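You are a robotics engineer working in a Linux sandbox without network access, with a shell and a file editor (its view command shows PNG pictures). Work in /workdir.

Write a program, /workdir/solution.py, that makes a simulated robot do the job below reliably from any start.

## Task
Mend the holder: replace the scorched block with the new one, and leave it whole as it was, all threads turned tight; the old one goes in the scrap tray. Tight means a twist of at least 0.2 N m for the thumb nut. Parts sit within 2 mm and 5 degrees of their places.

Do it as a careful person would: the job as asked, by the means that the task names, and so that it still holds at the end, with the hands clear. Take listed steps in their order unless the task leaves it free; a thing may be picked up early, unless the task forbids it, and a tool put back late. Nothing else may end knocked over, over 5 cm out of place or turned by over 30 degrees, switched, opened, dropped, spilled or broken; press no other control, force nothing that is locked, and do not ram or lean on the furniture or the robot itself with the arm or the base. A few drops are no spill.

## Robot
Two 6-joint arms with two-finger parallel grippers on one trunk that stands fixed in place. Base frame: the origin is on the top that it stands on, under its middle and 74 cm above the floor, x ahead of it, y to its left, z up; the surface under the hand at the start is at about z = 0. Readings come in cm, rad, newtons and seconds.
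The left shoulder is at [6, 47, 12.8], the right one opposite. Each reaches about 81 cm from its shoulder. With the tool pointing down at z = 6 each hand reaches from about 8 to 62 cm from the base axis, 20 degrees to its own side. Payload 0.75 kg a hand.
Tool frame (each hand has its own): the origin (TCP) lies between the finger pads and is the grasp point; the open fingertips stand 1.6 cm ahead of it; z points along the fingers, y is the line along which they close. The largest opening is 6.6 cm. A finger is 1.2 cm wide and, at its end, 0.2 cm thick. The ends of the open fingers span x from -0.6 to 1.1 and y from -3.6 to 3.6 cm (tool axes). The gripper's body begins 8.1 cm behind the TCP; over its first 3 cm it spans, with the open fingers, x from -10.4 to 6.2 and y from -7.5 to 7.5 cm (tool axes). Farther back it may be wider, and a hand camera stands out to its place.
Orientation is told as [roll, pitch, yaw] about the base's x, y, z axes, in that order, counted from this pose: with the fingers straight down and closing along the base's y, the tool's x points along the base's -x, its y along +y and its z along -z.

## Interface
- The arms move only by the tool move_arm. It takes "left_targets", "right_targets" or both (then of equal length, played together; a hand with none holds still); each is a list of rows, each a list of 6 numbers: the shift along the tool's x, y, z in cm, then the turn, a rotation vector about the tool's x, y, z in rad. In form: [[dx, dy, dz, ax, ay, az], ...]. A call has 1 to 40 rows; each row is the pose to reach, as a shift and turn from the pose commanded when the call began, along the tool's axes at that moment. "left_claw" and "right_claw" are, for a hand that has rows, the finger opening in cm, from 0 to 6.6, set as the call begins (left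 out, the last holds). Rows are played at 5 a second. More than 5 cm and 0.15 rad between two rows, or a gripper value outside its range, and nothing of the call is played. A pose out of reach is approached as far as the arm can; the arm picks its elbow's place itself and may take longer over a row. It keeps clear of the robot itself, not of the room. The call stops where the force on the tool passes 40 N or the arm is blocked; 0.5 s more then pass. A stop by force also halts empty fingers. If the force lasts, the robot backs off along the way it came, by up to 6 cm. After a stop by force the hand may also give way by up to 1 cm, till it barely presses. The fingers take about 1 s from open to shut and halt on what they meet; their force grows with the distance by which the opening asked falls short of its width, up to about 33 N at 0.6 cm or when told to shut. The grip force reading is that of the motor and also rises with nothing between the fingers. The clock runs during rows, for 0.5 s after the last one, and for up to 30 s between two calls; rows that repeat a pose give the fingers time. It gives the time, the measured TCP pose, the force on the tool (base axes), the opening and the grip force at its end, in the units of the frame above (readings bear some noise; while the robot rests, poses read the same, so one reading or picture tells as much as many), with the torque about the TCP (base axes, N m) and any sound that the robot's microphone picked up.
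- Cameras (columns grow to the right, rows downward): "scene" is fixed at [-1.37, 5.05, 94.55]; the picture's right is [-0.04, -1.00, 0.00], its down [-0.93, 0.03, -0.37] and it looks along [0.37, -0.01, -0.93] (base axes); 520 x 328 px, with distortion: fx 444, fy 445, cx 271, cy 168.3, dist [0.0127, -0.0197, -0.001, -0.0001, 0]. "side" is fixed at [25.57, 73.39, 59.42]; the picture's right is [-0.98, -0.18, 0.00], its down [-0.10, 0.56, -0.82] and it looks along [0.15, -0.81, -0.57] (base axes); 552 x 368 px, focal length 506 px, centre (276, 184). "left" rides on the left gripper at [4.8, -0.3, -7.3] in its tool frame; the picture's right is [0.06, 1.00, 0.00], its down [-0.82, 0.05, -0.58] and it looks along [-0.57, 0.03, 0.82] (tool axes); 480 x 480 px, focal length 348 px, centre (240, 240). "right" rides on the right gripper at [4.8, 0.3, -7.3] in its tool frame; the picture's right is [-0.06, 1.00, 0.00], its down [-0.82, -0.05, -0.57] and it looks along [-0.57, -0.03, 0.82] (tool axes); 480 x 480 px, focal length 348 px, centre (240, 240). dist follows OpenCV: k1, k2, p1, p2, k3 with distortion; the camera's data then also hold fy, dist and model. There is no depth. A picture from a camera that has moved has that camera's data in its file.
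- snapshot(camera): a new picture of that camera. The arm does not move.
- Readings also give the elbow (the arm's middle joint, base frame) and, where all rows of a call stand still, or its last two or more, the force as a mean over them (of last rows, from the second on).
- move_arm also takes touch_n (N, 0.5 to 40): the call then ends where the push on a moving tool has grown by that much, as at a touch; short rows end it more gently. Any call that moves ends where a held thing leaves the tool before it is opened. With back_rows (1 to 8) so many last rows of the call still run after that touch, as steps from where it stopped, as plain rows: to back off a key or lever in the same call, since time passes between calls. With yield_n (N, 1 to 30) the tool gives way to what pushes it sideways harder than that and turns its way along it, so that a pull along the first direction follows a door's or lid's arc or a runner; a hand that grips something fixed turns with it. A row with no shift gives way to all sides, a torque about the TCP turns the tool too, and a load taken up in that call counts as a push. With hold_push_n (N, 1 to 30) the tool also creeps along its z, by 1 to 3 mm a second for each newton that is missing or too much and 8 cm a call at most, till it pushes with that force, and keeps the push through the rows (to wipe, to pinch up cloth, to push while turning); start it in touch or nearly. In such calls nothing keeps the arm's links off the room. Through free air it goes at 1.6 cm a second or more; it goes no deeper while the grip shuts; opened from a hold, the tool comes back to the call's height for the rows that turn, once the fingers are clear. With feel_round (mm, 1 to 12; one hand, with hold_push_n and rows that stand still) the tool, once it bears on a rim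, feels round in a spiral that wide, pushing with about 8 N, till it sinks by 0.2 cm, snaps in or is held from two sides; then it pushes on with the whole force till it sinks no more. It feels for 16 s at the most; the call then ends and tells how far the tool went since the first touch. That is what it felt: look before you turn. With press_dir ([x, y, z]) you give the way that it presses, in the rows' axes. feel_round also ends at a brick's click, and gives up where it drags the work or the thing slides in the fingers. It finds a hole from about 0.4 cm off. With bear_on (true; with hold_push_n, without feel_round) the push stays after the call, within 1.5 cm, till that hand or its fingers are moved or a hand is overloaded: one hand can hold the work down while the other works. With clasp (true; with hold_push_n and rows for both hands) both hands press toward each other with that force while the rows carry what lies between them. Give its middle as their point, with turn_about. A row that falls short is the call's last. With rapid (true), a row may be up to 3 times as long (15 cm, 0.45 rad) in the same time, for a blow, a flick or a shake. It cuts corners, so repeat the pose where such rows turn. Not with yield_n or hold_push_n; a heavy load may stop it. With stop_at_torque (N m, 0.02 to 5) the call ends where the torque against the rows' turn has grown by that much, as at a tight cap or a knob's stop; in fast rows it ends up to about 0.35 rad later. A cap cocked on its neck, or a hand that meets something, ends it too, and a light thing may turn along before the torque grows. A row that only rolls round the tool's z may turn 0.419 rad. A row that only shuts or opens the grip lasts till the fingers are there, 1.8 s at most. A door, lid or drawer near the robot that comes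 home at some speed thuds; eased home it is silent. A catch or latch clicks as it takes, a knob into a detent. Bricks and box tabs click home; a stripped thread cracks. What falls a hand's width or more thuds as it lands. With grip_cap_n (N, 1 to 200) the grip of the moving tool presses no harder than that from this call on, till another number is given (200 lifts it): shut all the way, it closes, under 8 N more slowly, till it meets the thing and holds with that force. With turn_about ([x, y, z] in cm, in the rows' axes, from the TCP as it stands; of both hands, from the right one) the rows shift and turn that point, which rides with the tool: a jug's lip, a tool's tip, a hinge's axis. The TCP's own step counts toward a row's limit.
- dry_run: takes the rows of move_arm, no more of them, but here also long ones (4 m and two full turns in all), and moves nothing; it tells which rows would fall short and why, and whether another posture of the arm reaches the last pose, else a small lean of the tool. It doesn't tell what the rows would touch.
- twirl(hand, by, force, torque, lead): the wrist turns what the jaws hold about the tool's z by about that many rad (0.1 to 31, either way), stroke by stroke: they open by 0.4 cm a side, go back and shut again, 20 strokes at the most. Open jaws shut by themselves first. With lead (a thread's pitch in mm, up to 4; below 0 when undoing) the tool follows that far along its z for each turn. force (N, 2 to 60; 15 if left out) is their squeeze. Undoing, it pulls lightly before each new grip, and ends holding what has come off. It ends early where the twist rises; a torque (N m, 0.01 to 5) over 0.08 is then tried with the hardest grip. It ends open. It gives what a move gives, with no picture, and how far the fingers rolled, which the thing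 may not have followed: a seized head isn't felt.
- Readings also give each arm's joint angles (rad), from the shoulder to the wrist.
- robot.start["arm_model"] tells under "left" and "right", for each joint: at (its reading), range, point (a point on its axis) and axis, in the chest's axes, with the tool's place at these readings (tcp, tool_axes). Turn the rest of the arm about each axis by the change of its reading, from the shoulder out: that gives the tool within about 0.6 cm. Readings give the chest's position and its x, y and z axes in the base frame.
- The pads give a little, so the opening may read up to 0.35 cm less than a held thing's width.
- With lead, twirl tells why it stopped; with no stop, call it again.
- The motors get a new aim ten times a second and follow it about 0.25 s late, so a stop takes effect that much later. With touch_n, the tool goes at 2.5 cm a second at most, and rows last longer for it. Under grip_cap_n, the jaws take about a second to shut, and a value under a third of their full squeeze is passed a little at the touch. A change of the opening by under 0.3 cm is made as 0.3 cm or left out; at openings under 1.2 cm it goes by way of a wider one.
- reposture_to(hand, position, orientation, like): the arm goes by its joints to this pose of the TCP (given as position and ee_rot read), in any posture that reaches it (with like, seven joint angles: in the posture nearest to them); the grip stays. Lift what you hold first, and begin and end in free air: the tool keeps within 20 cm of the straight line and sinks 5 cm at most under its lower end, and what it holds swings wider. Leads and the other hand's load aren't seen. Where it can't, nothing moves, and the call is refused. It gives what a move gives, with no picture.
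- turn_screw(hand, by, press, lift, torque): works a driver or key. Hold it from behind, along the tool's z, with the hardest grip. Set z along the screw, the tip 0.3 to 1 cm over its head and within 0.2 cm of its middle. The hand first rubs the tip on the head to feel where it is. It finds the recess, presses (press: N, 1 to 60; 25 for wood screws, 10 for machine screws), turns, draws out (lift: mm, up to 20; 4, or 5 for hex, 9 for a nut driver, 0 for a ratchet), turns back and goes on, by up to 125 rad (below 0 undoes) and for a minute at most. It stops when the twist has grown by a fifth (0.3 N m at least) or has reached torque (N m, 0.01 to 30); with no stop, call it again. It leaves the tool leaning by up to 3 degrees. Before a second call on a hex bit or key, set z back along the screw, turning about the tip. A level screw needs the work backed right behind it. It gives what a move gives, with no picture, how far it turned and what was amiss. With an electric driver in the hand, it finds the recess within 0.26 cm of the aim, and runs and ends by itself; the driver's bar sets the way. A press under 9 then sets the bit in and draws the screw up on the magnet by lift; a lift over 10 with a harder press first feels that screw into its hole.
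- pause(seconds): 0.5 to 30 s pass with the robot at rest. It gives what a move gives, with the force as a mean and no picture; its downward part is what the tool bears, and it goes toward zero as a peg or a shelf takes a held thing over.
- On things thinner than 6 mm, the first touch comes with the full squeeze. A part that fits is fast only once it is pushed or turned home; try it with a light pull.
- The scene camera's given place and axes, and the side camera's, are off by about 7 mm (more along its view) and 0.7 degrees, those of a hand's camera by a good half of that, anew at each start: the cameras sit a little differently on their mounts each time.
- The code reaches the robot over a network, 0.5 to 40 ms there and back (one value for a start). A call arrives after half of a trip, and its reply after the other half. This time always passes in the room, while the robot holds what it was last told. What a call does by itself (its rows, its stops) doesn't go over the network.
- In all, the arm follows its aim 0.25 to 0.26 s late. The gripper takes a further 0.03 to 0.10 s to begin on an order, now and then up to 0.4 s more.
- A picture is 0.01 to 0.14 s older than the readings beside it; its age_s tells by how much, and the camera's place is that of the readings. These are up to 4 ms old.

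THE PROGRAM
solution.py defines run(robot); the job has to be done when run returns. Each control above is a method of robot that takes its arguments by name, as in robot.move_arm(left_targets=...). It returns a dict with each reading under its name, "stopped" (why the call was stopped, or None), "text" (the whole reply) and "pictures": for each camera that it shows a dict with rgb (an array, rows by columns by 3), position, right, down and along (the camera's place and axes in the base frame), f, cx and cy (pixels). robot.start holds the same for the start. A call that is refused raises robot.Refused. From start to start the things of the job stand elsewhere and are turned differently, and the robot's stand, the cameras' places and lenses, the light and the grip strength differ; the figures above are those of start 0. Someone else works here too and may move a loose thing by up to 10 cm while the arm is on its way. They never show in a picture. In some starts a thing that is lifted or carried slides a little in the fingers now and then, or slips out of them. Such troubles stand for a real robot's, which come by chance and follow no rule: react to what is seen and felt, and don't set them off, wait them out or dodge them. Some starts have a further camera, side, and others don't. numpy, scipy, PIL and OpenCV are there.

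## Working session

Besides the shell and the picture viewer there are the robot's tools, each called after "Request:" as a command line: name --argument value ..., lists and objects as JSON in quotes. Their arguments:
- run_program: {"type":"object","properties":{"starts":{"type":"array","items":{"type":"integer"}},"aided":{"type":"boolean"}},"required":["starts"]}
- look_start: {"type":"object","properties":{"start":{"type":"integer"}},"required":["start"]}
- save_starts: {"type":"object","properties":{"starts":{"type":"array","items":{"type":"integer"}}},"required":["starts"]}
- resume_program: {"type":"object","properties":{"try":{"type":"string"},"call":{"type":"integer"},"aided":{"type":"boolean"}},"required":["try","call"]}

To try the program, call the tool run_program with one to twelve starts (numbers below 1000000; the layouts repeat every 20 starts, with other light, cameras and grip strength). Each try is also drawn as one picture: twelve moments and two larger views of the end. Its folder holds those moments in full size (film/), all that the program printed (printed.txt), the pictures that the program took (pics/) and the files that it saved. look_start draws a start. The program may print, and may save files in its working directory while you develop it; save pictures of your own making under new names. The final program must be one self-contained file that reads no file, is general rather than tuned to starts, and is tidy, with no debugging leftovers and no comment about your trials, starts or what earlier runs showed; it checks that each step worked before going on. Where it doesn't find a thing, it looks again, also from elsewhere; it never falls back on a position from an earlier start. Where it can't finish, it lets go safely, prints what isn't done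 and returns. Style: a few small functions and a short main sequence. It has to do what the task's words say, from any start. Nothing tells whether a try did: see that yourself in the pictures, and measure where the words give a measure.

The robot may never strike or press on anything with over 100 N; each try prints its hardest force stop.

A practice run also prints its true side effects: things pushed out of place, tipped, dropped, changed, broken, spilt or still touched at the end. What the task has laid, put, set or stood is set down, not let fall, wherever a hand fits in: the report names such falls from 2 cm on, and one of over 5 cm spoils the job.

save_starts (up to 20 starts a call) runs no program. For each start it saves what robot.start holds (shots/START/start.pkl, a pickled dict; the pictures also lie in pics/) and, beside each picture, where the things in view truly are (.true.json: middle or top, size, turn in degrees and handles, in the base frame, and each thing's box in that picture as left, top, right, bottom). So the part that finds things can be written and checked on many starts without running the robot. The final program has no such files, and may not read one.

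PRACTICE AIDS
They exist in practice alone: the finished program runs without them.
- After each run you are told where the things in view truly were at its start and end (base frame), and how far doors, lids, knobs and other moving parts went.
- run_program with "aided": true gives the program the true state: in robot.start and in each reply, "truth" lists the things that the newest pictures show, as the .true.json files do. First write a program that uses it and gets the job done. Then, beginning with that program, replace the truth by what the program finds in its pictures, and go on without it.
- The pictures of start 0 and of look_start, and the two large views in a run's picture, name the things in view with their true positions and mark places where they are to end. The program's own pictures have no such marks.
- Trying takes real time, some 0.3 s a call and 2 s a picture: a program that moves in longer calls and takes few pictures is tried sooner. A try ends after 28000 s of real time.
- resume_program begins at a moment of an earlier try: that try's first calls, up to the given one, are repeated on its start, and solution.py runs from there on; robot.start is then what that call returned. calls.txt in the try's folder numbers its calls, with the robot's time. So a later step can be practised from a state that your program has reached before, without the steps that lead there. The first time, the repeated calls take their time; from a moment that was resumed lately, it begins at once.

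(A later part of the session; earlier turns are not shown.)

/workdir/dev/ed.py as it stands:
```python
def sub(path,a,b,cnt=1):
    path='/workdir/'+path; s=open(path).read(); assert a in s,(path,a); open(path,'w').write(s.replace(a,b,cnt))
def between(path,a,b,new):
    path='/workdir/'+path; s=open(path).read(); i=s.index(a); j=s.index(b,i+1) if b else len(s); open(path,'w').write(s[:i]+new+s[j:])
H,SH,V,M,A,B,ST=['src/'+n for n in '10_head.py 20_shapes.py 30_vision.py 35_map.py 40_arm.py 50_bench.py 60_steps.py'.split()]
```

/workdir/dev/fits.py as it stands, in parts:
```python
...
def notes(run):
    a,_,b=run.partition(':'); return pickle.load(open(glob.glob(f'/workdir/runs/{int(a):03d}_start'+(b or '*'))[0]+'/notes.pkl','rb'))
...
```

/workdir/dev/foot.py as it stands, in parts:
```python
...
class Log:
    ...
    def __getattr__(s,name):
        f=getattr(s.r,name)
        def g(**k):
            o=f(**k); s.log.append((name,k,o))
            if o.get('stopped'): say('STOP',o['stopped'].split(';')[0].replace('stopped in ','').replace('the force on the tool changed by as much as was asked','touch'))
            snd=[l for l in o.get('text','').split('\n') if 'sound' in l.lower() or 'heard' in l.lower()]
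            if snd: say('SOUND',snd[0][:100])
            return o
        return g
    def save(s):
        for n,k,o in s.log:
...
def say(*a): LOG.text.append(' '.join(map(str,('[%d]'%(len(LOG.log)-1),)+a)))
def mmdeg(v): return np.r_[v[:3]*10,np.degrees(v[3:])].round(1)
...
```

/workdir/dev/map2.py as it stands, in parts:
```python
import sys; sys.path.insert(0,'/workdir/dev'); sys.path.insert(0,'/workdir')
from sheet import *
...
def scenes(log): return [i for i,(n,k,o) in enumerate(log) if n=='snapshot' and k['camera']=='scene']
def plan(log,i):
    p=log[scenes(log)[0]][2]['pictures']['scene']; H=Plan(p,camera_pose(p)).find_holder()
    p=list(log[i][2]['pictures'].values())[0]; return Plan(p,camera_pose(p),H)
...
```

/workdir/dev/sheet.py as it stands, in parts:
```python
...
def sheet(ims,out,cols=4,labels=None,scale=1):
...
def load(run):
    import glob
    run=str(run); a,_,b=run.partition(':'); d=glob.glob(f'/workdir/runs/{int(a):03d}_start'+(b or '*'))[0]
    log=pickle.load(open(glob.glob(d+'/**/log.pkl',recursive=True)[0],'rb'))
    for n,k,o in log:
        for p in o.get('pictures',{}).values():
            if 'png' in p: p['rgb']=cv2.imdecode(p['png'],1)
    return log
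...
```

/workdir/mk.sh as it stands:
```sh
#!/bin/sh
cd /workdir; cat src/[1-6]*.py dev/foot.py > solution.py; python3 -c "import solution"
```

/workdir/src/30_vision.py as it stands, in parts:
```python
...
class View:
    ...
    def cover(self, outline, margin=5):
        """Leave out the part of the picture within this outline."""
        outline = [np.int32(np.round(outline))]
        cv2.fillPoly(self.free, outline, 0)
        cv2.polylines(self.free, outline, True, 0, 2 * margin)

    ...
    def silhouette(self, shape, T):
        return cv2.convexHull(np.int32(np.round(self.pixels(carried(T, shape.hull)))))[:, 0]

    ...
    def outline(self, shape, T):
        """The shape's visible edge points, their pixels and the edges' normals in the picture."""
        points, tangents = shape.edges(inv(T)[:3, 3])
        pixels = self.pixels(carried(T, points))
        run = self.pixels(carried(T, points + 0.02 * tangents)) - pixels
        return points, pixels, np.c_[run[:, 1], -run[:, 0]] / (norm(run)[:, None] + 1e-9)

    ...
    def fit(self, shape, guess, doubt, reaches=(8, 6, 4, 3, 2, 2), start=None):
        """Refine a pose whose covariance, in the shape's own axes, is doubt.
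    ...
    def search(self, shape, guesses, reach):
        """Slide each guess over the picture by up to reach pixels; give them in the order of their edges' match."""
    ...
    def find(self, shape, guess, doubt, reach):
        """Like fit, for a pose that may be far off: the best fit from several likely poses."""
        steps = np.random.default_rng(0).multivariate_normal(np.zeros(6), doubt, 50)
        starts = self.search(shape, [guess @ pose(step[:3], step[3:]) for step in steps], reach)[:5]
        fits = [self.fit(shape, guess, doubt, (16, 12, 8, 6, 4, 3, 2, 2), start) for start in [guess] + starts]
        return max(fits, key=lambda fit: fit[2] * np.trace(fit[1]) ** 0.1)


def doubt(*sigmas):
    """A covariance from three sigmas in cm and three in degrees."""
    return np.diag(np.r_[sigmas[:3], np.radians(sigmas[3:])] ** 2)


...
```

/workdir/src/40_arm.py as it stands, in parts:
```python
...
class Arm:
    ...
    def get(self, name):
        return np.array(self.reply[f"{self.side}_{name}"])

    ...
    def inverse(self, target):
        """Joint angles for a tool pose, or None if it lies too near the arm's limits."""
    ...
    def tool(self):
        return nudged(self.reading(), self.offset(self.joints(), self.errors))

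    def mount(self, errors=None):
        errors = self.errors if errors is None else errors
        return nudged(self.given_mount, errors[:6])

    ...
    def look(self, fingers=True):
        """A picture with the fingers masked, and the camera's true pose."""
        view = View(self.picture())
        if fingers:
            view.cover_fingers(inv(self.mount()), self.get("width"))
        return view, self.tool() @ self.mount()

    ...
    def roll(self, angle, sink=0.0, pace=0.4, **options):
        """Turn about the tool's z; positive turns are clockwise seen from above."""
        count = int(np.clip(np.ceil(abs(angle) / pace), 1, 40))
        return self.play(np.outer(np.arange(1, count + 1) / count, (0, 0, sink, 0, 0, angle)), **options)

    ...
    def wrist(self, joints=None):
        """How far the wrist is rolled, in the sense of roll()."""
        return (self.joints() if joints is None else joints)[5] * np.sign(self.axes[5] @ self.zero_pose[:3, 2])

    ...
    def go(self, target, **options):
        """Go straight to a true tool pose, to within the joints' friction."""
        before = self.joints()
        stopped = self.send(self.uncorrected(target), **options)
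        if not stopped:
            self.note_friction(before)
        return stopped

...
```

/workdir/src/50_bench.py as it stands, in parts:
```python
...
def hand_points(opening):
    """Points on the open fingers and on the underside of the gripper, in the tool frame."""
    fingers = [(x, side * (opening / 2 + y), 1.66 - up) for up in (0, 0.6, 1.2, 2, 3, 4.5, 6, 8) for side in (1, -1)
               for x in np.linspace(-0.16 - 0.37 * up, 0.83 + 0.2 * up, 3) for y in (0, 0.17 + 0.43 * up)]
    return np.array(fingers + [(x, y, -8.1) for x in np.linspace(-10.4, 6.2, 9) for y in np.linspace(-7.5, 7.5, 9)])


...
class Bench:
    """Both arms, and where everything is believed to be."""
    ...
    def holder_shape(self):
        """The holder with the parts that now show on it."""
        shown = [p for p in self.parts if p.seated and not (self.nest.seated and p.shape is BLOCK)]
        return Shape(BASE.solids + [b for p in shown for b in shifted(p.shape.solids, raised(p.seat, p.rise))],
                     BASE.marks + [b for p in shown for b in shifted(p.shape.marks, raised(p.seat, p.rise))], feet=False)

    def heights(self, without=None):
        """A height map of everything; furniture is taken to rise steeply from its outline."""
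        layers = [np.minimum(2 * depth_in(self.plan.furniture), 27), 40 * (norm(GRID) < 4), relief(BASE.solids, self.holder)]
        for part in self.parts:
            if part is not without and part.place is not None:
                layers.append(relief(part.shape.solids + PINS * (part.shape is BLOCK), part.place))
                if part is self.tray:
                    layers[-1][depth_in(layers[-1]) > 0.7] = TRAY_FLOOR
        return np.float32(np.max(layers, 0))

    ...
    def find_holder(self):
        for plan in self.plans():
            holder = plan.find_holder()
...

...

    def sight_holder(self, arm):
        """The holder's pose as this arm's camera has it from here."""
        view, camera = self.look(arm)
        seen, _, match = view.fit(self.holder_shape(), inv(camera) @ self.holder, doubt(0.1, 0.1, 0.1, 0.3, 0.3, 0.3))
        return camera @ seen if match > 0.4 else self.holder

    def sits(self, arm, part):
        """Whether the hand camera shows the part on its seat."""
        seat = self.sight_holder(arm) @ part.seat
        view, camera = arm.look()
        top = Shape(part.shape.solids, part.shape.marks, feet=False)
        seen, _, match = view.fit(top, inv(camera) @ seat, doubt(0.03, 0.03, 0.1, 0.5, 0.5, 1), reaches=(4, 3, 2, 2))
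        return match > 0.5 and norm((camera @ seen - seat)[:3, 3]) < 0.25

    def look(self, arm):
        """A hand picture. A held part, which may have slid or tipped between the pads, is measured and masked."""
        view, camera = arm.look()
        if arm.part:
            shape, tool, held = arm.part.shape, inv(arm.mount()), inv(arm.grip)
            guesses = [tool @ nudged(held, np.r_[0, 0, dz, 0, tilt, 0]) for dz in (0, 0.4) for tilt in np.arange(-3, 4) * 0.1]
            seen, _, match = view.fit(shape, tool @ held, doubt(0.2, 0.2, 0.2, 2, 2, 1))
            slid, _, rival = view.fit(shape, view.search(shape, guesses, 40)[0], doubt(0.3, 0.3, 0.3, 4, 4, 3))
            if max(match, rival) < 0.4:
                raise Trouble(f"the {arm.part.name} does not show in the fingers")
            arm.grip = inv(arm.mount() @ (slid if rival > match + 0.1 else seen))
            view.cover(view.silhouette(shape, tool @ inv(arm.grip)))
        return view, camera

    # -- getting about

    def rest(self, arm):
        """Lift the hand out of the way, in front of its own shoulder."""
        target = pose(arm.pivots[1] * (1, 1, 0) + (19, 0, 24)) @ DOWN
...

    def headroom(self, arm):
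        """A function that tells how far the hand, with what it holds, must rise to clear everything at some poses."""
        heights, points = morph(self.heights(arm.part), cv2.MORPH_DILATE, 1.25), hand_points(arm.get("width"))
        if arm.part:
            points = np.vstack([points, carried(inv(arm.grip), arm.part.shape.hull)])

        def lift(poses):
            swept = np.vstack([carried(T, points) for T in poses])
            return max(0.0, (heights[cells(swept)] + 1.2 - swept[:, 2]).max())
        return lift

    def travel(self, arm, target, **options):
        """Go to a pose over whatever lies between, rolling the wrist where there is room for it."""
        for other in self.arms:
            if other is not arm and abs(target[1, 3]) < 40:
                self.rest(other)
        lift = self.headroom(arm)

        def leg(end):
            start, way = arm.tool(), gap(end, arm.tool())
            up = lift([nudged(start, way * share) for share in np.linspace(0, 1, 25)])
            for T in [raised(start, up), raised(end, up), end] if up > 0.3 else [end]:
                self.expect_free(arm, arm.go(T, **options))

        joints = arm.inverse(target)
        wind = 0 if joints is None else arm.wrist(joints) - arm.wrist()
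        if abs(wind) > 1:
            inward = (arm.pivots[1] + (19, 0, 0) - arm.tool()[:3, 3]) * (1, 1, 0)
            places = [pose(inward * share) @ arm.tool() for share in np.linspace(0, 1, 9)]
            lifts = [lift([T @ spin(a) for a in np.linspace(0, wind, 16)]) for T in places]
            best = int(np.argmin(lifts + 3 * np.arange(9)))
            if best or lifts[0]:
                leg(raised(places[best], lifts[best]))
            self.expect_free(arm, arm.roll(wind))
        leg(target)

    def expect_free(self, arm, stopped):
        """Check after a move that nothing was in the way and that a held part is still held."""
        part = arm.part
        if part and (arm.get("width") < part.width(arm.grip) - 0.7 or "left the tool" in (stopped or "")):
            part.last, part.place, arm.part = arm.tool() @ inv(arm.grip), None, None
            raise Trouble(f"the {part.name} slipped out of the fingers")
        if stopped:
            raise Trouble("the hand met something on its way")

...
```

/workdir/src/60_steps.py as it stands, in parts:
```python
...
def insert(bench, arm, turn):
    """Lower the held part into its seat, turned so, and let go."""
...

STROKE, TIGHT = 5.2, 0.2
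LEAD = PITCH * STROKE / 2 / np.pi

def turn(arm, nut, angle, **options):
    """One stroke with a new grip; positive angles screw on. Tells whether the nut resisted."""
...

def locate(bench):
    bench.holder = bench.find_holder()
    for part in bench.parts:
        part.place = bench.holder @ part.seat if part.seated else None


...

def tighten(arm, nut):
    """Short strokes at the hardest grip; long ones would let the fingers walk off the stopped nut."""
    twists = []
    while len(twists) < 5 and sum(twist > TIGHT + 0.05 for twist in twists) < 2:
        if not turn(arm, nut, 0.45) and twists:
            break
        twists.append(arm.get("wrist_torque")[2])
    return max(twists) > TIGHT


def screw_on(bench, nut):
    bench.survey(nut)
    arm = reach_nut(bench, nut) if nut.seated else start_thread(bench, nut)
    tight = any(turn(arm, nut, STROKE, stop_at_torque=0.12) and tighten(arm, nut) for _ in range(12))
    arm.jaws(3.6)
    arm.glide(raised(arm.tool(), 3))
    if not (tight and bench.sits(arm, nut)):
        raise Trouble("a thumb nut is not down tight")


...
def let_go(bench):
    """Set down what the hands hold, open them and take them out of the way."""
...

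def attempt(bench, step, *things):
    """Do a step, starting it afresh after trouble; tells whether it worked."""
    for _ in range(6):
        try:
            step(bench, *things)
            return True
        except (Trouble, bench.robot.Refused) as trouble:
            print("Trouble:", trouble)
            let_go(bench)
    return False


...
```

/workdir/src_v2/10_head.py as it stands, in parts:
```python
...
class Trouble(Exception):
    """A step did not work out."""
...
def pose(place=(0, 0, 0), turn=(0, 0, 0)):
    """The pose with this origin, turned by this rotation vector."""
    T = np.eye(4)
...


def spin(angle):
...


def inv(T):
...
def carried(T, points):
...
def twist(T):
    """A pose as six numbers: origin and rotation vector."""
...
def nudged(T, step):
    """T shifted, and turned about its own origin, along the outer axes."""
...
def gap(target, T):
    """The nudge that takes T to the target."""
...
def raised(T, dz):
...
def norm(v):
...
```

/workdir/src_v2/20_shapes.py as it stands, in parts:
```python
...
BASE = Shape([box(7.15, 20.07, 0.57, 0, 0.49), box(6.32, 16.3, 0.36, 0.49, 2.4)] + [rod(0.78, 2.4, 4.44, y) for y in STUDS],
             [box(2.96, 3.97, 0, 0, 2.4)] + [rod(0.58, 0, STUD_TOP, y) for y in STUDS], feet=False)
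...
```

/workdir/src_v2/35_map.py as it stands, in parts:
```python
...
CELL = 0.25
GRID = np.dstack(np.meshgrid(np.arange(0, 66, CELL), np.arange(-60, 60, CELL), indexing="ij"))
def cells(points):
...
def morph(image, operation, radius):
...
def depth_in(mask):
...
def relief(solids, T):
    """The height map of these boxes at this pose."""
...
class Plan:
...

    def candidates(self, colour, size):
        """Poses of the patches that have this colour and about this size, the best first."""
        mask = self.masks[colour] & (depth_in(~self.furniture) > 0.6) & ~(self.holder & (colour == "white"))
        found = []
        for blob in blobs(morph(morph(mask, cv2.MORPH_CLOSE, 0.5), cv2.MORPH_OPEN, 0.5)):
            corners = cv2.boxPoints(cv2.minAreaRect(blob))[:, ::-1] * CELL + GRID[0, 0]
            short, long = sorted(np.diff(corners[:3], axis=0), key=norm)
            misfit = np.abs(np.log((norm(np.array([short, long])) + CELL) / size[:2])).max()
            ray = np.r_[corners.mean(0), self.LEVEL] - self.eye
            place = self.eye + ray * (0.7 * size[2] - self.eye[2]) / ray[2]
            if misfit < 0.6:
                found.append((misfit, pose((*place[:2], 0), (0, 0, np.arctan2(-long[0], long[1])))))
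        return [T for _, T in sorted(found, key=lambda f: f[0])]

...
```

View /workdir/view/a.png

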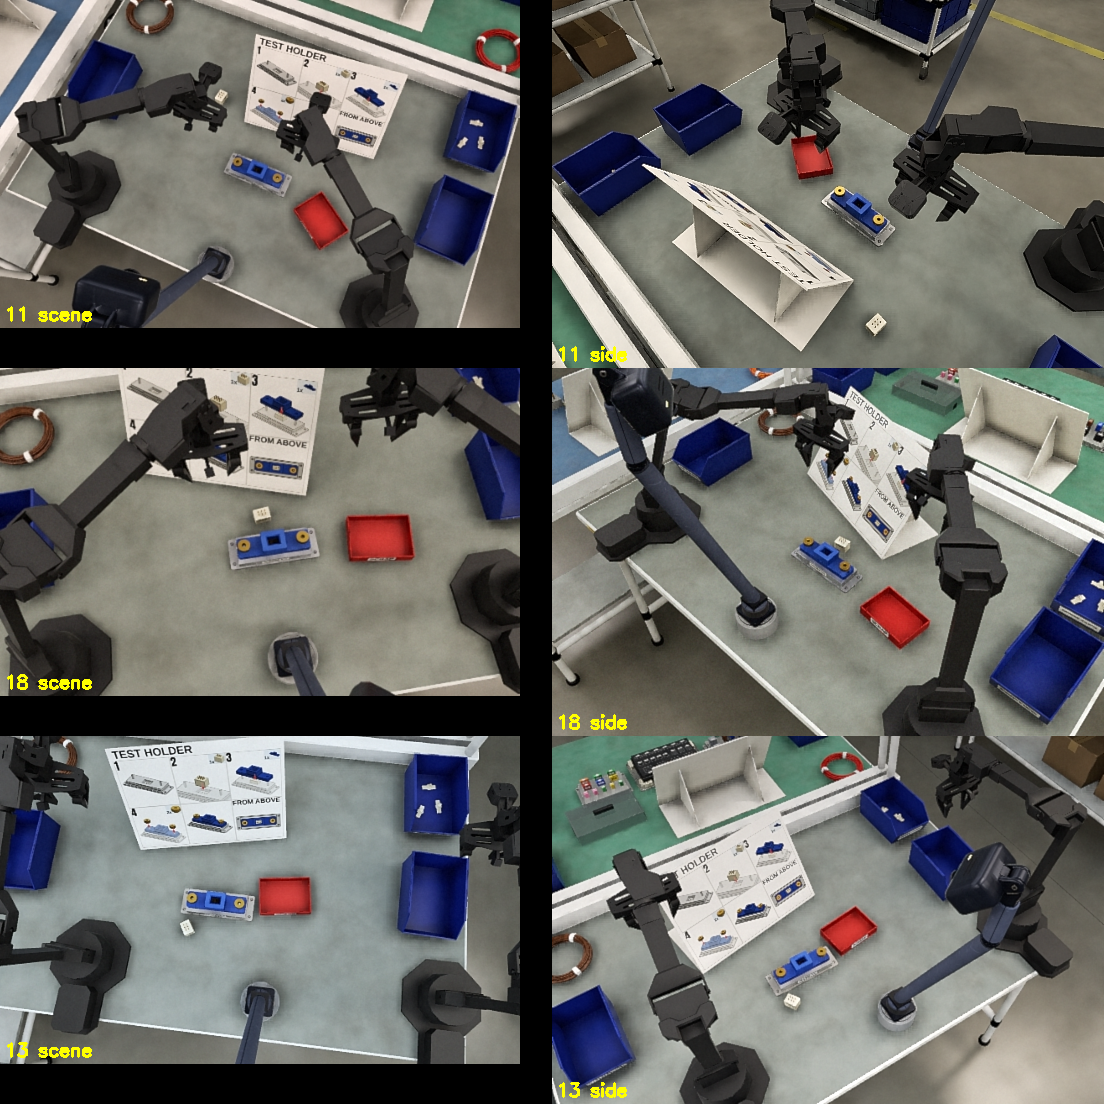

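```bash
cd /workdir; cat > /tmp/e.py <<'EOF'
import sys; sys.path.insert(0,'/workdir/dev')
from ed import *
sub(M,'''    def candidates(self, colour, size):''','''    def furniture_heights(self):
        """Furniture is taken to lean back from the edge that faces the robot, and to have upright sides."""
        ahead, sideways = np.gradient(cv2.GaussianBlur(np.float32(self.furniture), (0, 0), 1.5 / CELL))
        outside = depth_in(~self.furniture)
        front = (outside > 0) & (outside < 0.5) & (ahead > np.abs(sideways))
        return np.clip(1.6 * (depth_in(~front) - outside), 0, 27) * (outside < 1.2)

    def candidates(self, colour, size):''')
EOF
python3 /tmp/e.py; cat > dev/map4.py <<'EOF'
import sys,glob; sys.path.insert(0,'/workdir/dev')
from map2 import *
import json
ims=[];lab=[]
for run in sys.argv[1:]:
    log=load(run); i=scenes(log)[2]; pl=plan(log,i); h=pl.furniture_heights()
    im=(pl.rgb*0.5).astype(np.uint8); col=cv2.applyColorMap(np.uint8(h*9),cv2.COLORMAP_JET)[...,::-1]; im[h>0]=(im[h>0]*0.6+col[h>0]*0.6).astype(np.uint8)
    tr=[t for t in log[0][2].get('truth',[]) if t['name'].startswith('test holder ') and t['size'][0]>40]
    worst=None
    if tr:
        t=tr[0]; T=pose((*t['centre'][:2],0),(0,0,np.radians(t['yaw'])))
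        u,v=np.meshgrid(np.linspace(-21,21,43),np.linspace(0,1,20)); P=carried(T,np.c_[u.ravel(),(v.ravel()-.5)*19.3,v.ravel()*26.5])
        worst=(P[:,2]-h[cells(P)])[P[:,0]<65].max()
        cv2.polylines(im,[np.c_[cells(P[[0,42,-1,-43]])[::-1]]],True,(255,255,255),1)
    ims.append(im[::-1,::-1]); lab.append(f'{run} {worst:.1f}' if worst is not None else run)
sheet(ims,'/workdir/view/a.png',3,lab,0.8)
EOF
python3 dev/map4.py 17:31 17:24 17:26 17:29 17:33 17:36 17:37 17:39 16:32 16:34 16:35 16:38
```

```text
(no output)
```

View /workdir/view/a.png

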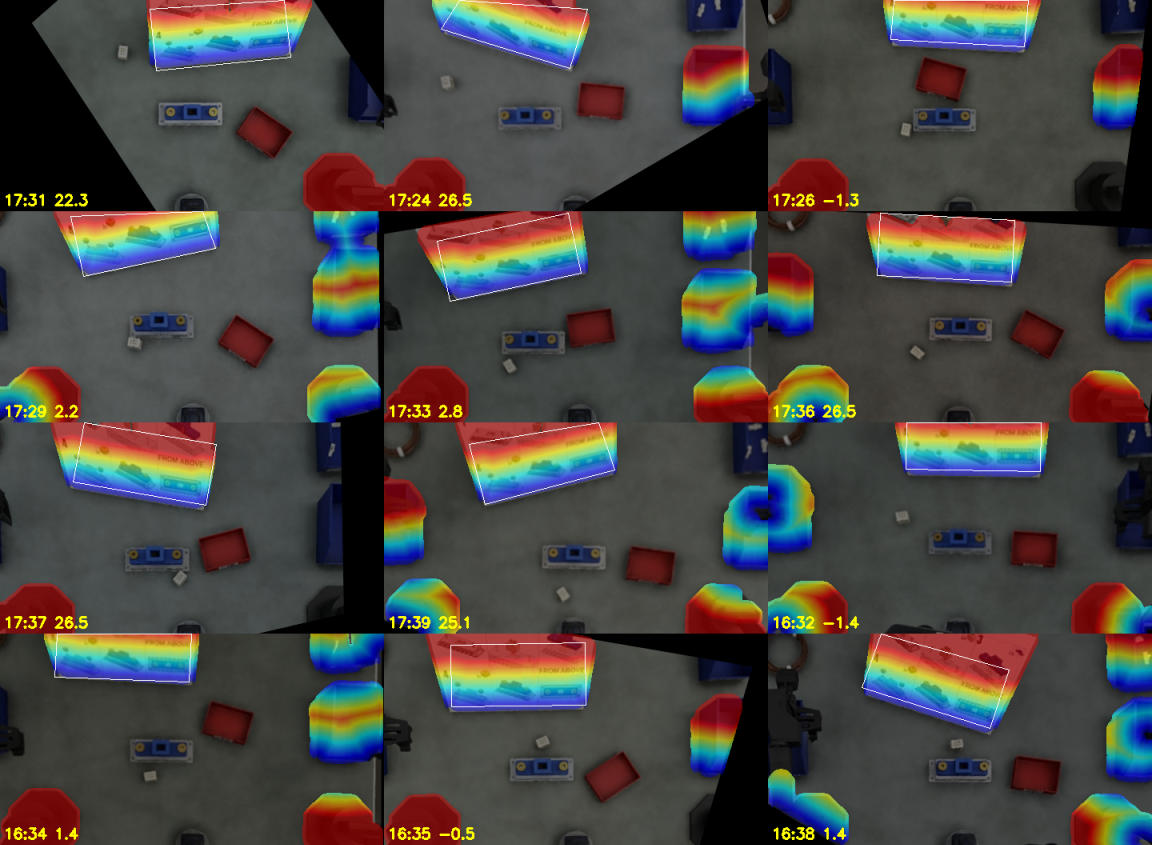

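```bash
cd /workdir; cat > /tmp/e.py <<'EOF'
import sys; sys.path.insert(0,'/workdir/dev')
from ed import *
sub(M,"(outside < 1.2)","(outside < 2)")
sub(B,'''        """A height map of everything; furniture is taken to rise steeply from its outline."""
        layers = [np.minimum(2 * depth_in(self.plan.furniture), 27), 40 * (norm(GRID) < 4), relief(BASE.solids, self.holder)]
''','''        """A height map of everything, the camera's post included."""
        layers = [self.plan.furniture_heights(), 40 * (norm(GRID) < 4), relief(BASE.solids, self.holder)]
''')
between(B,"    def headroom(self","    def expect_free(",'''    def headroom(self, arm):
        """A function that tells how far the hand, with what it holds, must rise to clear everything at some poses."""
        heights, points = morph(self.heights(arm.part), cv2.MORPH_DILATE, 1.25), hand_points(arm.get("width"))
        heights = np.maximum(heights, morph(heights * (heights > 9), cv2.MORPH_DILATE, 1.5))
        if arm.part:
            points = np.vstack([points, carried(inv(arm.grip), arm.part.shape.hull)])

        def lift(poses):
            swept = np.vstack([carried(T, points) for T in poses])
            return max(0.0, (heights[cells(swept)] + 1.2 - swept[:, 2]).max())
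        return lift

    def travel(self, arm, target, **options):
        """Go to a pose over whatever lies between; a way point toward the shoulder helps to stay low."""
        for other in self.arms:
            if other is not arm and abs(target[1, 3]) < 40:
                self.rest(other)
        lift, start, joints = self.headroom(arm), arm.tool(), arm.inverse(target)
        wind = 0 if joints is None else arm.wrist(joints) - arm.wrist()
        rolls = [spin(angle) for angle in np.linspace(0, wind * (abs(wind) > 1), 16)]

        def rise(a, b):
            return lift([nudged(a, gap(b, a) * share) for share in np.linspace(0, 1, 30)])

        def leg(end):
            up = rise(arm.tool(), end)
            for T in [raised(arm.tool(), up), raised(end, up), end] if up > 0.3 else [end]:
                self.expect_free(arm, arm.go(T, **options))

        inward = (arm.pivots[1] + (19, 0, 0) - start[:3, 3]) * (1, 1, 0)
        vias = [pose(inward * share) @ start for share in np.linspace(0, 1, 9)]
        vias = [raised(T, lift([T @ roll for roll in rolls])) for T in vias]
        costs = [3 * k + T[2, 3] + max(rise(start, T), rise(T @ rolls[-1], target)) for k, T in enumerate(vias)]
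        via = vias[np.argmin(costs)]
        if norm((via - start)[:3, 3]) > 0.3 and (abs(wind) > 1 or np.argmin(costs)):
            leg(via)
        if abs(wind) > 1:
            self.expect_free(arm, arm.roll(wind))
        leg(target)

''')
sub(B,'''    return np.array(fingers + [(x, y, -8.1) for x in np.linspace(-10.4, 6.2, 9) for y in np.linspace(-7.5, 7.5, 9)])''',
'''    body = [(x, y, -8.1) for x in np.linspace(-10.4, 6.2, 9) for y in np.linspace(-7.5, 7.5, 9)]
    return np.array(fingers + body + [(7.5, y, -7) for y in (-2, 0, 2)])''')
sub(B,"Points on the open fingers and on the underside of the gripper, in the tool frame.","Points on the open fingers and on the underside of the gripper and its camera, in the tool frame.")
EOF
python3 /tmp/e.py; python3 dev/map4.py 17:31 17:24 17:36 17:37 17:39; ./mk.sh; grep -h -B3 -A1 "TROUBLE a thumb nut sits" runs/017_*/trace.txt runs/016_*/trace.txt | cut -c1-140; grep -h " grip " runs/017_*/trace.txt
```

```text
[361]  fit nut 0.72 [-0.5 -0.1  3.4 -0.1  3.  -0. ]
[361]  fit Shape 0.74 [ 0.4  0.4  0.   0.1  0.2 -0. ]
[361] grip [-0.33 -0.    2.04] [19.85 -0.16]
[361] TROUBLE a thumb nut sits askew in the fingers
[361] > let_go
--
[396]  fit nut 0.5 [ 0.4  0.1  2.9  0.5 -2.3  0. ]
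[396]  fit Shape 0.81 [ 0.5  0.   0.7 -0.1  0.   0. ]
[396] grip [-0.45  0.    1.79] [20.73 -0.68]
[396] TROUBLE a thumb nut sits askew in the fingers
[396] > let_go
--
[426]  fit nut 0.81 [-0.4 -0.9 -2.9  1.6 -0.8  0. ]
[426]  fit Shape 0.73 [ 0.5 -0.9  0.2 -0.2  0.  -0.1]
[426] grip [-0.1   0.03  2.81] [ 1.26 -1.29]
[426] TROUBLE a thumb nut sits askew in the fingers
[426] > let_go
--
[533]  fit nut 0.88 [ 0.  -0.   1.9 -0.  -0.4  0. ]
[533]  fit Shape 0.46 [ 0.2 -0.5  0.1 -0.  -0.   0.1]
[533] grip [-0.58  0.01  2.22] [21.76  0.14]
[533] TROUBLE a thumb nut sits askew in the fingers
[533] > let_go
[365] grip [ 0.03 -0.02  2.02] [-2.31 -0.01]
[464] grip [-0.05  0.09  2.2 ] [-2.23  0.28]
[372] grip [-0.05  0.03  2.13] [-2.44 -0.88]
[472] grip [0.   0.03 2.1 ] [ 0.71 -0.48]
[569] grip [0.07 0.01 2.27] [ 0.65 -0.06]
[711] grip [-0.03 -0.01  2.13] [-2.39  0.04]
[371] grip [-0.06  0.    1.95] [ 1.41 -0.5 ]
[473] grip [-0.    0.01  2.51] [ 1.32 -0.31]
[379] grip [-0.06 -0.01  2.12] [ 0.25 -0.26]
[471] grip [0.02 0.01 2.18] [-2.75 -0.61]
[361] grip [-0.33 -0.    2.04] [19.85 -0.16]
[396] grip [-0.45  0.    1.79] [20.73 -0.68]
[435] grip [-0.04 -0.    2.03] [-1.7  -0.02]
[531] grip [-0.09 -0.01  2.15] [-2.1   0.66]
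[426] grip [-0.1   0.03  2.81] [ 1.26 -1.29]
[462] grip [-0.11  0.    2.21] [ 1.39 -0.13]
[548] grip [-0.05  0.01  2.01] [ 1.7  -0.34]
```

```bash
cd /workdir; grep -B12 -A1 "TROUBLE a thumb nut sits" runs/017_start37/trace.txt | cut -c1-140;  python3 dev/fits.py 17:37/356,361,391,396/nut
```

```text
[339]  share brass 0.93
[339] > straddle thumb nut
[342]  fit nut 0.84 [-0.3 -0.4  0.1  0.  -0.1 -0. ]
[342]  share brass 0.94
[344]  fit nut 0.73 [-0.  -0.1 -0.1  0.  -0.1  0. ]
[344]  share brass 0.95
[356]  fit nut 0.67 [ 0.9 -0.4 -0.7  0.7  0.1 -0. ]
[356]  fit nut 0.79 [ 0.   0.5  0.6  0.4 -1.4  0. ]
[361]  fit nut 0.77 [ 0.1  0.2 -0.2  0.2 -0.1 -0. ]
[361]  fit nut 0.72 [-0.5 -0.1  3.4 -0.1  3.  -0. ]
[361]  fit Shape 0.74 [ 0.4  0.4  0.   0.1  0.2 -0. ]
[361] grip [-0.33 -0.    2.04] [19.85 -0.16]
[361] TROUBLE a thumb nut sits askew in the fingers
[361] > let_go
--
[380]  share brass 0.93
[380] > straddle thumb nut
[383]  fit nut 0.77 [ 0.5  0.1  0.6 -0.   0.   0.1]
[383]  share brass 0.91
[385]  fit nut 0.77 [0.2 0.3 0.4 0.  0.1 0. ]
[385]  share brass 0.91
[391]  fit nut 0.65 [-0.8 -0.1 -1.7  0.2 -1.4  0. ]
[391]  fit nut 0.79 [-0.1  0.  -0.5 -0.3  1.6  0. ]
[396]  fit nut 0.68 [-0.2 -0.  -0.4 -0.1  0.4 -0. ]
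[396]  fit nut 0.5 [ 0.4  0.1  2.9  0.5 -2.3  0. ]
[396]  fit Shape 0.81 [ 0.5  0.   0.7 -0.1  0.   0. ]
[396] grip [-0.45  0.    1.79] [20.73 -0.68]
[396] TROUBLE a thumb nut sits askew in the fingers
[396] > let_go
```

View /workdir/view/a.png

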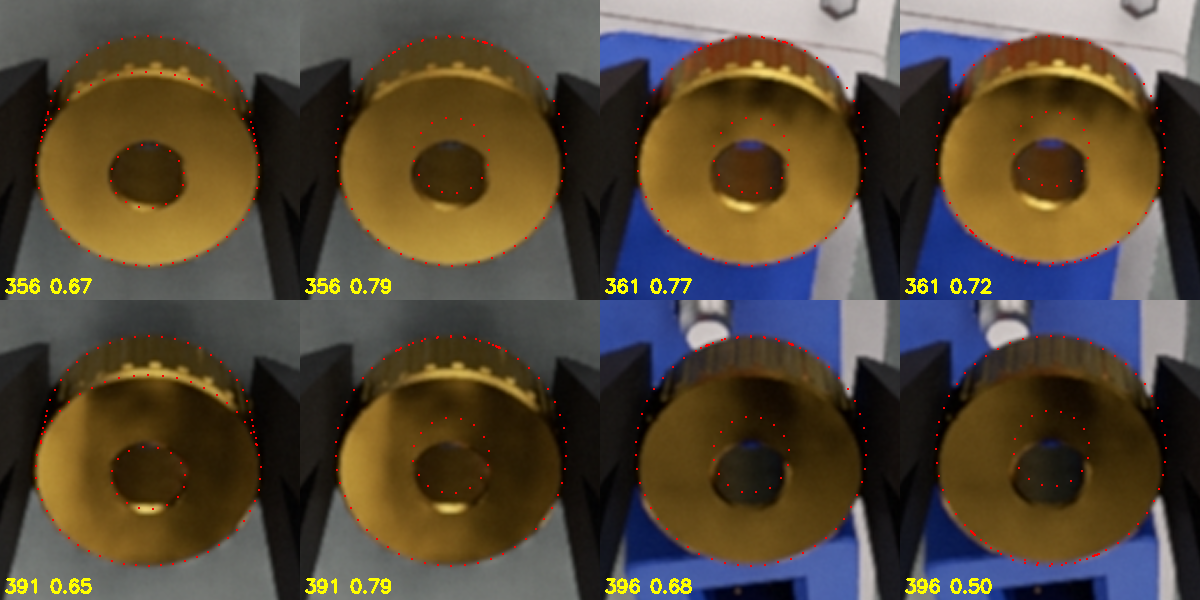

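```bash
cd /workdir; cat > dev/held.py <<'EOF'
import pickle,glob,sys,numpy as np
sys.path.insert(0,'/workdir')
exec(open('/workdir/src/10_head.py').read())
np.set_printoptions(precision=1,suppress=True,linewidth=200)
n=0
for d in sorted(sum([glob.glob(f'/workdir/runs/{int(a):03d}_*') for a in sys.argv[1:]],[])):
    N=pickle.load(open(d+'/notes.pkl','rb'))
    for a,b in zip(N,N[1:]):
        if a[1]==b[1] and a[6]==b[6] and a[6] in('nut','nest','block') and np.linalg.norm(a[5][:3,3])<13.5:
            n+=1; t=twist(inv(a[5])@b[4]); u=twist(inv(a[5])@a[4])
            if b[3]>a[3]+0.1 or a[3]<0.6: print(d[-11:],a[1],a[6],'%.2f %.2f'%(a[3],b[3]),len(a[2]),len(b[2]),np.r_[u[:3]*10,np.degrees(u[3:])],np.r_[t[:3]*10,np.degrees(t[3:])])
print(n)
EOF
python3 dev/held.py 16 17
```

```text
016_start33 340 nut 0.74 0.85 101 101 [-0.6 -0.  -0.7  0.9 -1.5 -0. ] [-1.3 -0.1 -1.2  0.5  1.4  0. ]
016_start36 330 nut 0.46 0.87 100 100 [ 1.2  1.1 -1.2 -0.5  0.9  0. ] [ 0.1  0.3 -6.1 -0.   0.  -0.1]
016_start36 517 nut 0.76 0.87 101 101 [ 0.   0.  -0.1 -0.1 -0.1 -0. ] [ 0.1  1.1 -0.7  4.2 -0.1  0. ]
016_start36 533 nut 0.51 0.88 101 87 [-0.1  0.2 -1.2  0.6 -0.2  0. ] [-0.   3.1 -0.3 19.4 -0.6  0.1]
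016_start36 574 nut 0.73 0.87 101 100 [-0.  -0.1  0.  -0.4 -0.   0. ] [ 0.7  0.6 -0.6  2.9 -2.4 -0.1]
016_start38 175 nut 0.13 0.84 100 100 [ 0.9  0.1  0.4  0.1  0.2 -0. ] [ 0.5  0.2 -6.3  1.2 -2.9 -0.1]
017_start24 212 nut 0.71 0.82 101 101 [ 2.3  2.5 -2.  -0.5 -0.2 -0. ] [ 2.4  2.5 -2.5 -0.2  2.3  0.9]
017_start26 290 nest 0.05 0.14 590 614 [-0.2  0.   0.6 -0.  -0.   0.2] [ -0.3 -43.6   0.    0.   -0.   -5.8]
017_start26 320 nest 0.58 0.63 588 542 [-0.5 -0.2  0.3  0.3  0.1 -0.2] [  0.3   3.3  -0.4   1.8 -12.6  -0.1]
017_start26 324 nest 0.57 0.65 588 542 [ 0.  -0.   0.3  0.1 -0.1  0. ] [  0.6   3.3   0.1   0.8 -12.8   0.1]
017_start33 330 nest 0.60 0.70 588 544 [ 0.1 -0.  -0.1 -0.1 -0.  -0. ] [  2.6   2.3  -7.8   0.2 -13.7   0. ]
017_start33 473 nut 0.79 0.90 101 101 [ 0.3  0.1 -4.4 -0.  -0.7  0. ] [-0.8 -0.1 -5.3 -0.4  3.5  0. ]
017_start36 354 nut 0.31 0.58 101 102 [-0.3  0.4  0.7 -0.1 -0.  -0. ] [ 2.4 -3.  -6.9 -6.  -5.3  0.3]
017_start37 356 nut 0.67 0.79 101 87 [ 0.9 -0.4 -0.7  0.7  0.1 -0. ] [  2.7  -0.6   2.   -0.2 -20.2  -0.1]
017_start37 391 nut 0.65 0.79 101 87 [-0.8 -0.1 -1.7  0.2 -1.4  0. ] [-2.7 -0.1  0.8 -0.5 20.2  0.1]
017_start39 426 nut 0.15 0.81 102 100 [-0.7 -0.6  0.3  0.1 -0.1 -0. ] [ 0.3 -0.6 -7.2 -3.7 -1.1  0.2]
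298
```

```bash
cd /workdir; for r in runs/017_start{26,29,33,36,37,39}; do echo $r; grep -E "turn (5.2|0.45)|torque grew|down|> screw_on" $r/trace.txt | awk '/turn 5.2/{last=$0; if(p){print $0; p=0}; next} /torque grew/{p=1; next} /screw_on/{next} {print}' | cut -c1-120; done
```

```text
runs/017_start26
[106] > set_down right
[177] > set_down left
[204] > set_down left
[230] > set_down left
[373] down [ 0.7  0.7 -6.5 -0.  -0.   0.2] [-0.4  0.9  0.8] [([29.5, -1.4, 5.3], 55.0, 0)]
[418] turn 5.2 0.02 -0.39 32.9 [([29.5, -1.4, 4.6], 175.0, 0)]
[425] turn 0.45 0.01 0.29 32.7 [([29.5, -1.4, 4.6], 175.0, 0)]
[433] turn 0.45 0.0 0.3 33.3 [([29.5, -1.4, 4.6], 175.0, 0)]
[472] down [-0.2 -0.7 -6.  -0.1  0.1 -0.1] [ 1.1 -0.3  4.7] [([29.5, 11.4, 5.3], -86.0, 0)]
[519] turn 5.2 0.02 -0.21 32.6 [([29.5, 11.4, 4.6], 43.0, 0)]
[526] turn 0.45 0.01 0.29 32.8 [([29.5, 11.4, 4.6], 35.0, 0)]
[532] turn 0.45 0.0 0.3 32.4 [([29.5, 11.4, 4.6], 35.0, 0)]
runs/017_start29
[108] > set_down left
[181] > set_down left
[210] > set_down left
[233] > set_down left
[261] > set_down right
[383] down [-0.   0.  -6.7  0.1  0.2 -0.2] [ 1.2 -2.3  0. ] [([29.5, 3.6, 5.3], -84.0, 0)]
[430] turn 5.2 0.02 -0.1 33.0 [([29.5, 3.6, 4.6], 54.0, 0)]
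[435] turn 0.45 0.01 0.31 32.6 [([29.5, 3.6, 4.6], 40.0, 0)]
[444] turn 0.45 0.0 0.14 33.0 [([29.5, 3.6, 4.6], 38.0, 0)]
[476] down [ 0.6  0.2 -5.6  0.2 -0.   0. ] [ 0.3 -0.5  4.4] [([29.5, 16.4, 5.3], -82.0, 0)]
[514] turn 5.2 0.02 -0.2 32.5 [([29.5, 16.4, 4.6], 51.0, 0)]
[520] turn 0.45 0.01 0.32 32.9 [([29.5, 16.4, 4.6], 40.0, 0)]
[527] turn 0.45 0.0 0.31 32.7 [([29.5, 16.4, 4.6], 40.0, 0)]
runs/017_start33
[110] > set_down left
[196] > set_down left
[222] > set_down left
[250] > set_down left
[379] down [ 0.8 -0.2 -6.5 -0.2  0.1  0.2] [-1.7  3.   7.6] [([24.5, 8.6, 5.3], -169.0, 0)]
[427] turn 5.2 0.02 -0.14 33.1 [([24.5, 8.6, 4.6], -33.0, 0)]
[436] turn 0.45 0.01 0.4 32.7 [([24.5, 8.6, 4.6], -45.0, 0)]
[444] turn 0.45 0.0 0.34 32.8 [([24.5, 8.6, 4.6], -46.0, 0)]
[479] down [ 1.1 -1.2 -5.9 -0.1 -0.2  0.2] [0.7 1.4 9. ] [([24.5, 21.4, 5.3], 7.0, 0)]
[527] turn 5.2 0.02 -0.05 32.6 [([24.5, 21.4, 4.6], 131.0, 0)]
[534] turn 0.45 0.01 0.38 32.7 [([24.5, 21.4, 4.6], 128.0, 0)]
[543] turn 0.45 0.0 0.31 32.7 [([24.5, 21.4, 4.6], 128.0, 0)]
runs/017_start36
[106] > set_down right
[192] > set_down left
[219] > set_down right
[253] > set_down right
[385] down [ 0.7  0.1 -6.3  0.   0.2 -0.2] [ 0.1 -0.2  4.8] [([29.5, -6.4, 5.3], 27.0, 0)]
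[429] turn 5.2 0.02 -0.26 33.1 [([29.5, -6.4, 4.6], 155.0, 0)]
[438] turn 0.45 0.01 0.31 33.2 [([29.5, -6.4, 4.6], 149.0, 0)]
[445] turn 0.45 0.0 0.31 33.3 [([29.5, -6.4, 4.6], 149.0, 0)]
[482] down [ 0.5 -0.7 -5.5 -0.1 -0.1  0.4] [-0.7  1.1  4.5] [([29.5, 6.4, 5.3], -81.0, 0)]
[532] turn 5.2 0.02 -0.09 32.8 [([29.5, 6.4, 4.6], 62.0, 0)]
[539] turn 0.45 0.01 0.37 32.8 [([29.5, 6.4, 4.6], 44.0, 0)]
[548] turn 0.45 0.0 0.39 32.6 [([29.5, 6.4, 4.6], 40.0, 0)]
runs/017_start37
[107] > set_down left
[182] > set_down left
[208] > set_down left
[235] > set_down left
[260] > set_down right
[361] > set_down left
[396] > set_down left
[443] down [ 0.6  0.3 -6.1  0.   0.3 -0.3] [ 0.5 -1.4  5.1] [([24.5, 3.6, 5.3], 13.0, 0)]
[489] turn 5.2 0.02 -0.22 33.6 [([24.5, 3.6, 4.6], 147.0, 0)]
[498] turn 0.45 0.01 0.3 33.1 [([24.5, 3.6, 4.6], 136.0, 0)]
[507] turn 0.45 0.0 0.28 33.5 [([24.5, 3.6, 4.6], 135.0, 0)]
[536] down [ 0.5  0.7 -5.9 -0.1 -0.1  0.1] [0.3 0.4 8.7] [([24.5, 16.4, 5.3], 39.0, 0)]
[583] turn 5.2 0.02 -0.3 33.0 [([24.5, 16.4, 4.6], 166.0, 0)]
[591] turn 0.45 0.01 0.42 33.0 [([24.5, 16.4, 4.6], 162.0, 0)]
[596] turn 0.45 0.0 0.43 32.7 [([24.5, 16.4, 4.6], 162.0, 0)]
runs/017_start39
[108] > set_down right
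[190] > set_down left
[216] > set_down left
[247] > set_down right
[426] > set_down right
[466] down [ 0.4 -0.  -5.5  0.2 -0.1  0.2] [-0.3  0.2  9.6] [([24.5, -6.4, 5.3], 87.0, 0)]
[506] turn 5.2 0.02 -0.23 33.1 [([24.5, -6.4, 4.6], -151.0, 0)]
[515] turn 0.45 0.01 0.33 32.7 [([24.5, -6.4, 4.6], -152.0, 0)]
[520] turn 0.45 0.0 0.34 32.8 [([24.5, -6.4, 4.6], -152.0, 0)]
[554] down [ 0.   0.4 -5.6 -0.1 -0.1 -0. ] [ 0.1 -2.1  5.2] [([24.5, 6.4, 5.3], -78.0, 0)]
[599] turn 5.2 0.02 -0.16 33.2 [([24.5, 6.4, 4.6], 58.0, 0)]
[608] turn 0.45 0.01 0.37 32.6 [([24.5, 6.4, 4.6], 44.0, 0)]
[614] turn 0.45 0.0 0.22 32.6 [([24.5, 6.4, 4.6], 43.0, 0)]
[621] turn 0.45 0.0 0.25 32.8 [([24.5, 6.4, 4.6], 41.0, 0)]
[626] turn 0.45 0.0 0.46 32.7 [([24.5, 6.4, 4.6], 41.0, 0)]
```

```bash
cd /workdir; python3 - <<'EOF'
import sys,glob,pickle,os
for d in sorted(glob.glob('runs/0*')):
    f=glob.glob(d+'/**/log.pkl',recursive=True)
    if not f: continue
    try: log=pickle.load(open(f[0],'rb'))
    except Exception as e: continue
    caps={k.get('grip_cap_n') for n,k,o in log}-{None}
    print(d[5:],caps,[max([o.get(s+'_grip_force',0) for n,k,o in log]) for s in('left','right')],end=' | ')
EOF
```

```text
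002_start0 set() [0.2, 0.2] | 003_start0 {15} [12.4, 0.2] | 004_start0 {20} [26.2, 0.2] | 005_start10 set() [26.3, 26.0] | 005_start12 set() [26.3, 26.4] | 005_start18 set() [26.2, 25.7] | 005_start7 set() [26.5, 26.1] | 006_start0 {200, 25, 20} [26.1, 0.2] | 007_start1 set() [0.2, 0.3] | 007_start2 set() [0.2, 0.2] | 007_start3 set() [0.3, 0.2] | 008_start0 {200, 25, 20} [22.6, 0.2] | 009_start20 set() [0.1, 0.1] | 009_start21 set() [0.2, 0.3] | 009_start22 set() [0.1, 0.2] | 009_start23 set() [0.1, 0.1] | 009_start24 set() [0.1, 0.2] | 009_start25 set() [0.1, 0.1] | 009_start26 set() [0.0, 0.1] | 009_start27 set() [0.1, 0.1] | 009_start28 set() [0.1, 0.1] | 009_start29 set() [0.1, 0.1] | 010_start20 {200, 25, 30} [33.0, 0.2] | 010_start27 set() [0.1, 0.1] | 010_start30 {200, 25, 30} [32.9, 23.1] | 011_start20 {200, 25, 30} [33.8, 33.5] | 011_start27 {200, 25, 30} [33.6, 33.6] | 011_start30 {200, 25, 30} [34.1, 33.4] | 016_start31 {34} [33.7, 33.6] | 016_start32 {34} [33.6, 33.8] | 016_start33 {34} [33.9, 0.2] | 016_start34 {34} [34.1, 33.5] | 016_start35 {34} [33.7, 33.5] | 016_start36 {34} [33.7, 33.8] | 016_start37 {34} [33.8, 33.7] | 016_start38 {34} [33.9, 33.6] | 017_start24 {34} [33.7, 0.3] | 017_start26 {34} [33.9, 33.7] | 017_start29 {34} [34.1, 33.3] | 017_start31 {34} [33.7, 33.7] | 017_start33 {34} [33.8, 0.3] | 017_start36 {34} [33.9, 33.6] | 017_start37 {34} [33.8, 33.5] | 017_start39 {34} [33.5, 33.8] | 
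```

```bash
cd /workdir; cat > /tmp/e.py <<'EOF'
import sys; sys.path.insert(0,'/workdir/dev')
from ed import *
between(B,"    def sight_holder(self","    def sits(",'''    def sight_holder(self, arm):
        """The holder's pose as this arm's camera has it from here."""
        view, camera = self.look(arm)
        shape, guess = self.holder_shape(), inv(camera) @ self.holder
        seen, _, match = view.fit(shape, guess, doubt(0.1, 0.1, 0.1, 0.3, 0.3, 0.3))
        if match < 0.55:
            seen, _, match = view.find(shape, guess, doubt(0.3, 0.3, 0.3, 1, 1, 1), 20)
        if match < 0.45:
            raise Trouble("the holder does not look as it should")
        return camera @ seen

''')
between(B,"            shape, tool, held = arm.part.shape","        return view, camera",'''            shape, tool, held = arm.part.shape, inv(arm.mount()), inv(arm.grip)
            guesses = [tool @ nudged(held, np.r_[0, 0, dz, 0, tilt, 0]) for dz in (0, 0.4, 0.8) for tilt in (-0.2, 0, 0.2)]
            edges, fits = len(view.outline(shape, tool @ held)[0]), []
            for guess in [tool @ held] + view.search(shape, guesses, 40)[:4]:
                seen, _, match = view.fit(shape, guess, doubt(0.25, 0.25, 0.25, 1.5, 1.5, 1.5))
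                moved = gap(seen, tool @ held)
                fits.append((match * len(view.outline(shape, seen)[0]) / edges - 0.15 * norm(moved[:3]) - 0.7 * norm(moved[3:]), seen))
            worth, seen = max(fits, key=lambda fit: fit[0])
            if worth < 0.3:
                raise Trouble(f"the {arm.part.name} does not show in the fingers")
            arm.grip = inv(arm.mount() @ seen)
            view.cover(view.silhouette(shape, seen))
            say('held', round(worth, 2), mmdeg(twist(inv(arm.grip))))
''')
between(ST,"def tighten(","def screw_on(",'''def tighten(arm, nut):
    """Short strokes at the hardest grip; long ones would let the fingers walk off the stopped nut."""
    twists = []
    while len(twists) < 2 or len(twists) < 5 and max(twists) < 1.7 * TIGHT:
        if not turn(arm, nut, 0.45) and twists and max(twists) < TIGHT:
            break
        twists.append(arm.get("wrist_torque")[2])
    return max(twists) > TIGHT + WRIST_FRICTION


''')
sub(ST,"STROKE, TIGHT = 5.2, 0.2\n","STROKE, TIGHT, WRIST_FRICTION = 5.2, 0.2, 0.05\n")
sub(ST,'''def locate(bench):
    bench.holder = bench.find_holder()
''','''def locate(bench):
    bench.holder = bench.find_holder()
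''')
between(ST,"def attempt(",None,'''def withdraw(bench):
    let_go(bench)
    for arm in bench.arms:
        bench.rest(arm)


def attempt(bench, step, *things):
    """Do a step, starting it afresh after trouble; tells whether it worked."""
    for count in range(7):
        try:
            if count:
                let_go(bench)
            step(bench, *things)
            return True
        except Exception as trouble:
            print("Trouble:", trouble)
    return False


def run(robot):
    bench = Bench(robot)
    steps = [("find the holder", locate),
             ("calibrate the arms", calibrate, *bench.arms),
             ("take off the thumb nuts", unscrew, *bench.nuts),
             ("take off the nest", clear_away, bench.nest),
             ("scrap the scorched block", scrap),
             ("fit the new block", fit, bench.new),
             ("fit the nest", fit, bench.nest),
             ("screw the thumb nuts on tight", screw_on, *bench.nuts),
             ("check the result", inspect)]
    while steps:
        _, step, *things = steps[0]
        if not all([attempt(bench, step, thing) for thing in things] or [attempt(bench, step)]):
            break
        steps.pop(0)
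    attempt(bench, withdraw)
    print("Not done: " + "; ".join(step[0] for step in steps) if steps else "The holder is mended.")
''')
sub('dev/foot.py','''            raise
    return g''','''            raise
        except Exception as t:
            if not getattr(t,'told',0): say('ERROR',traceback.format_exc()); print('ERROR',traceback.format_exc()[-300:]); t.told=1
            raise
    return g''')
EOF
python3 /tmp/e.py; ./mk.sh
```

```text
(no output)
```

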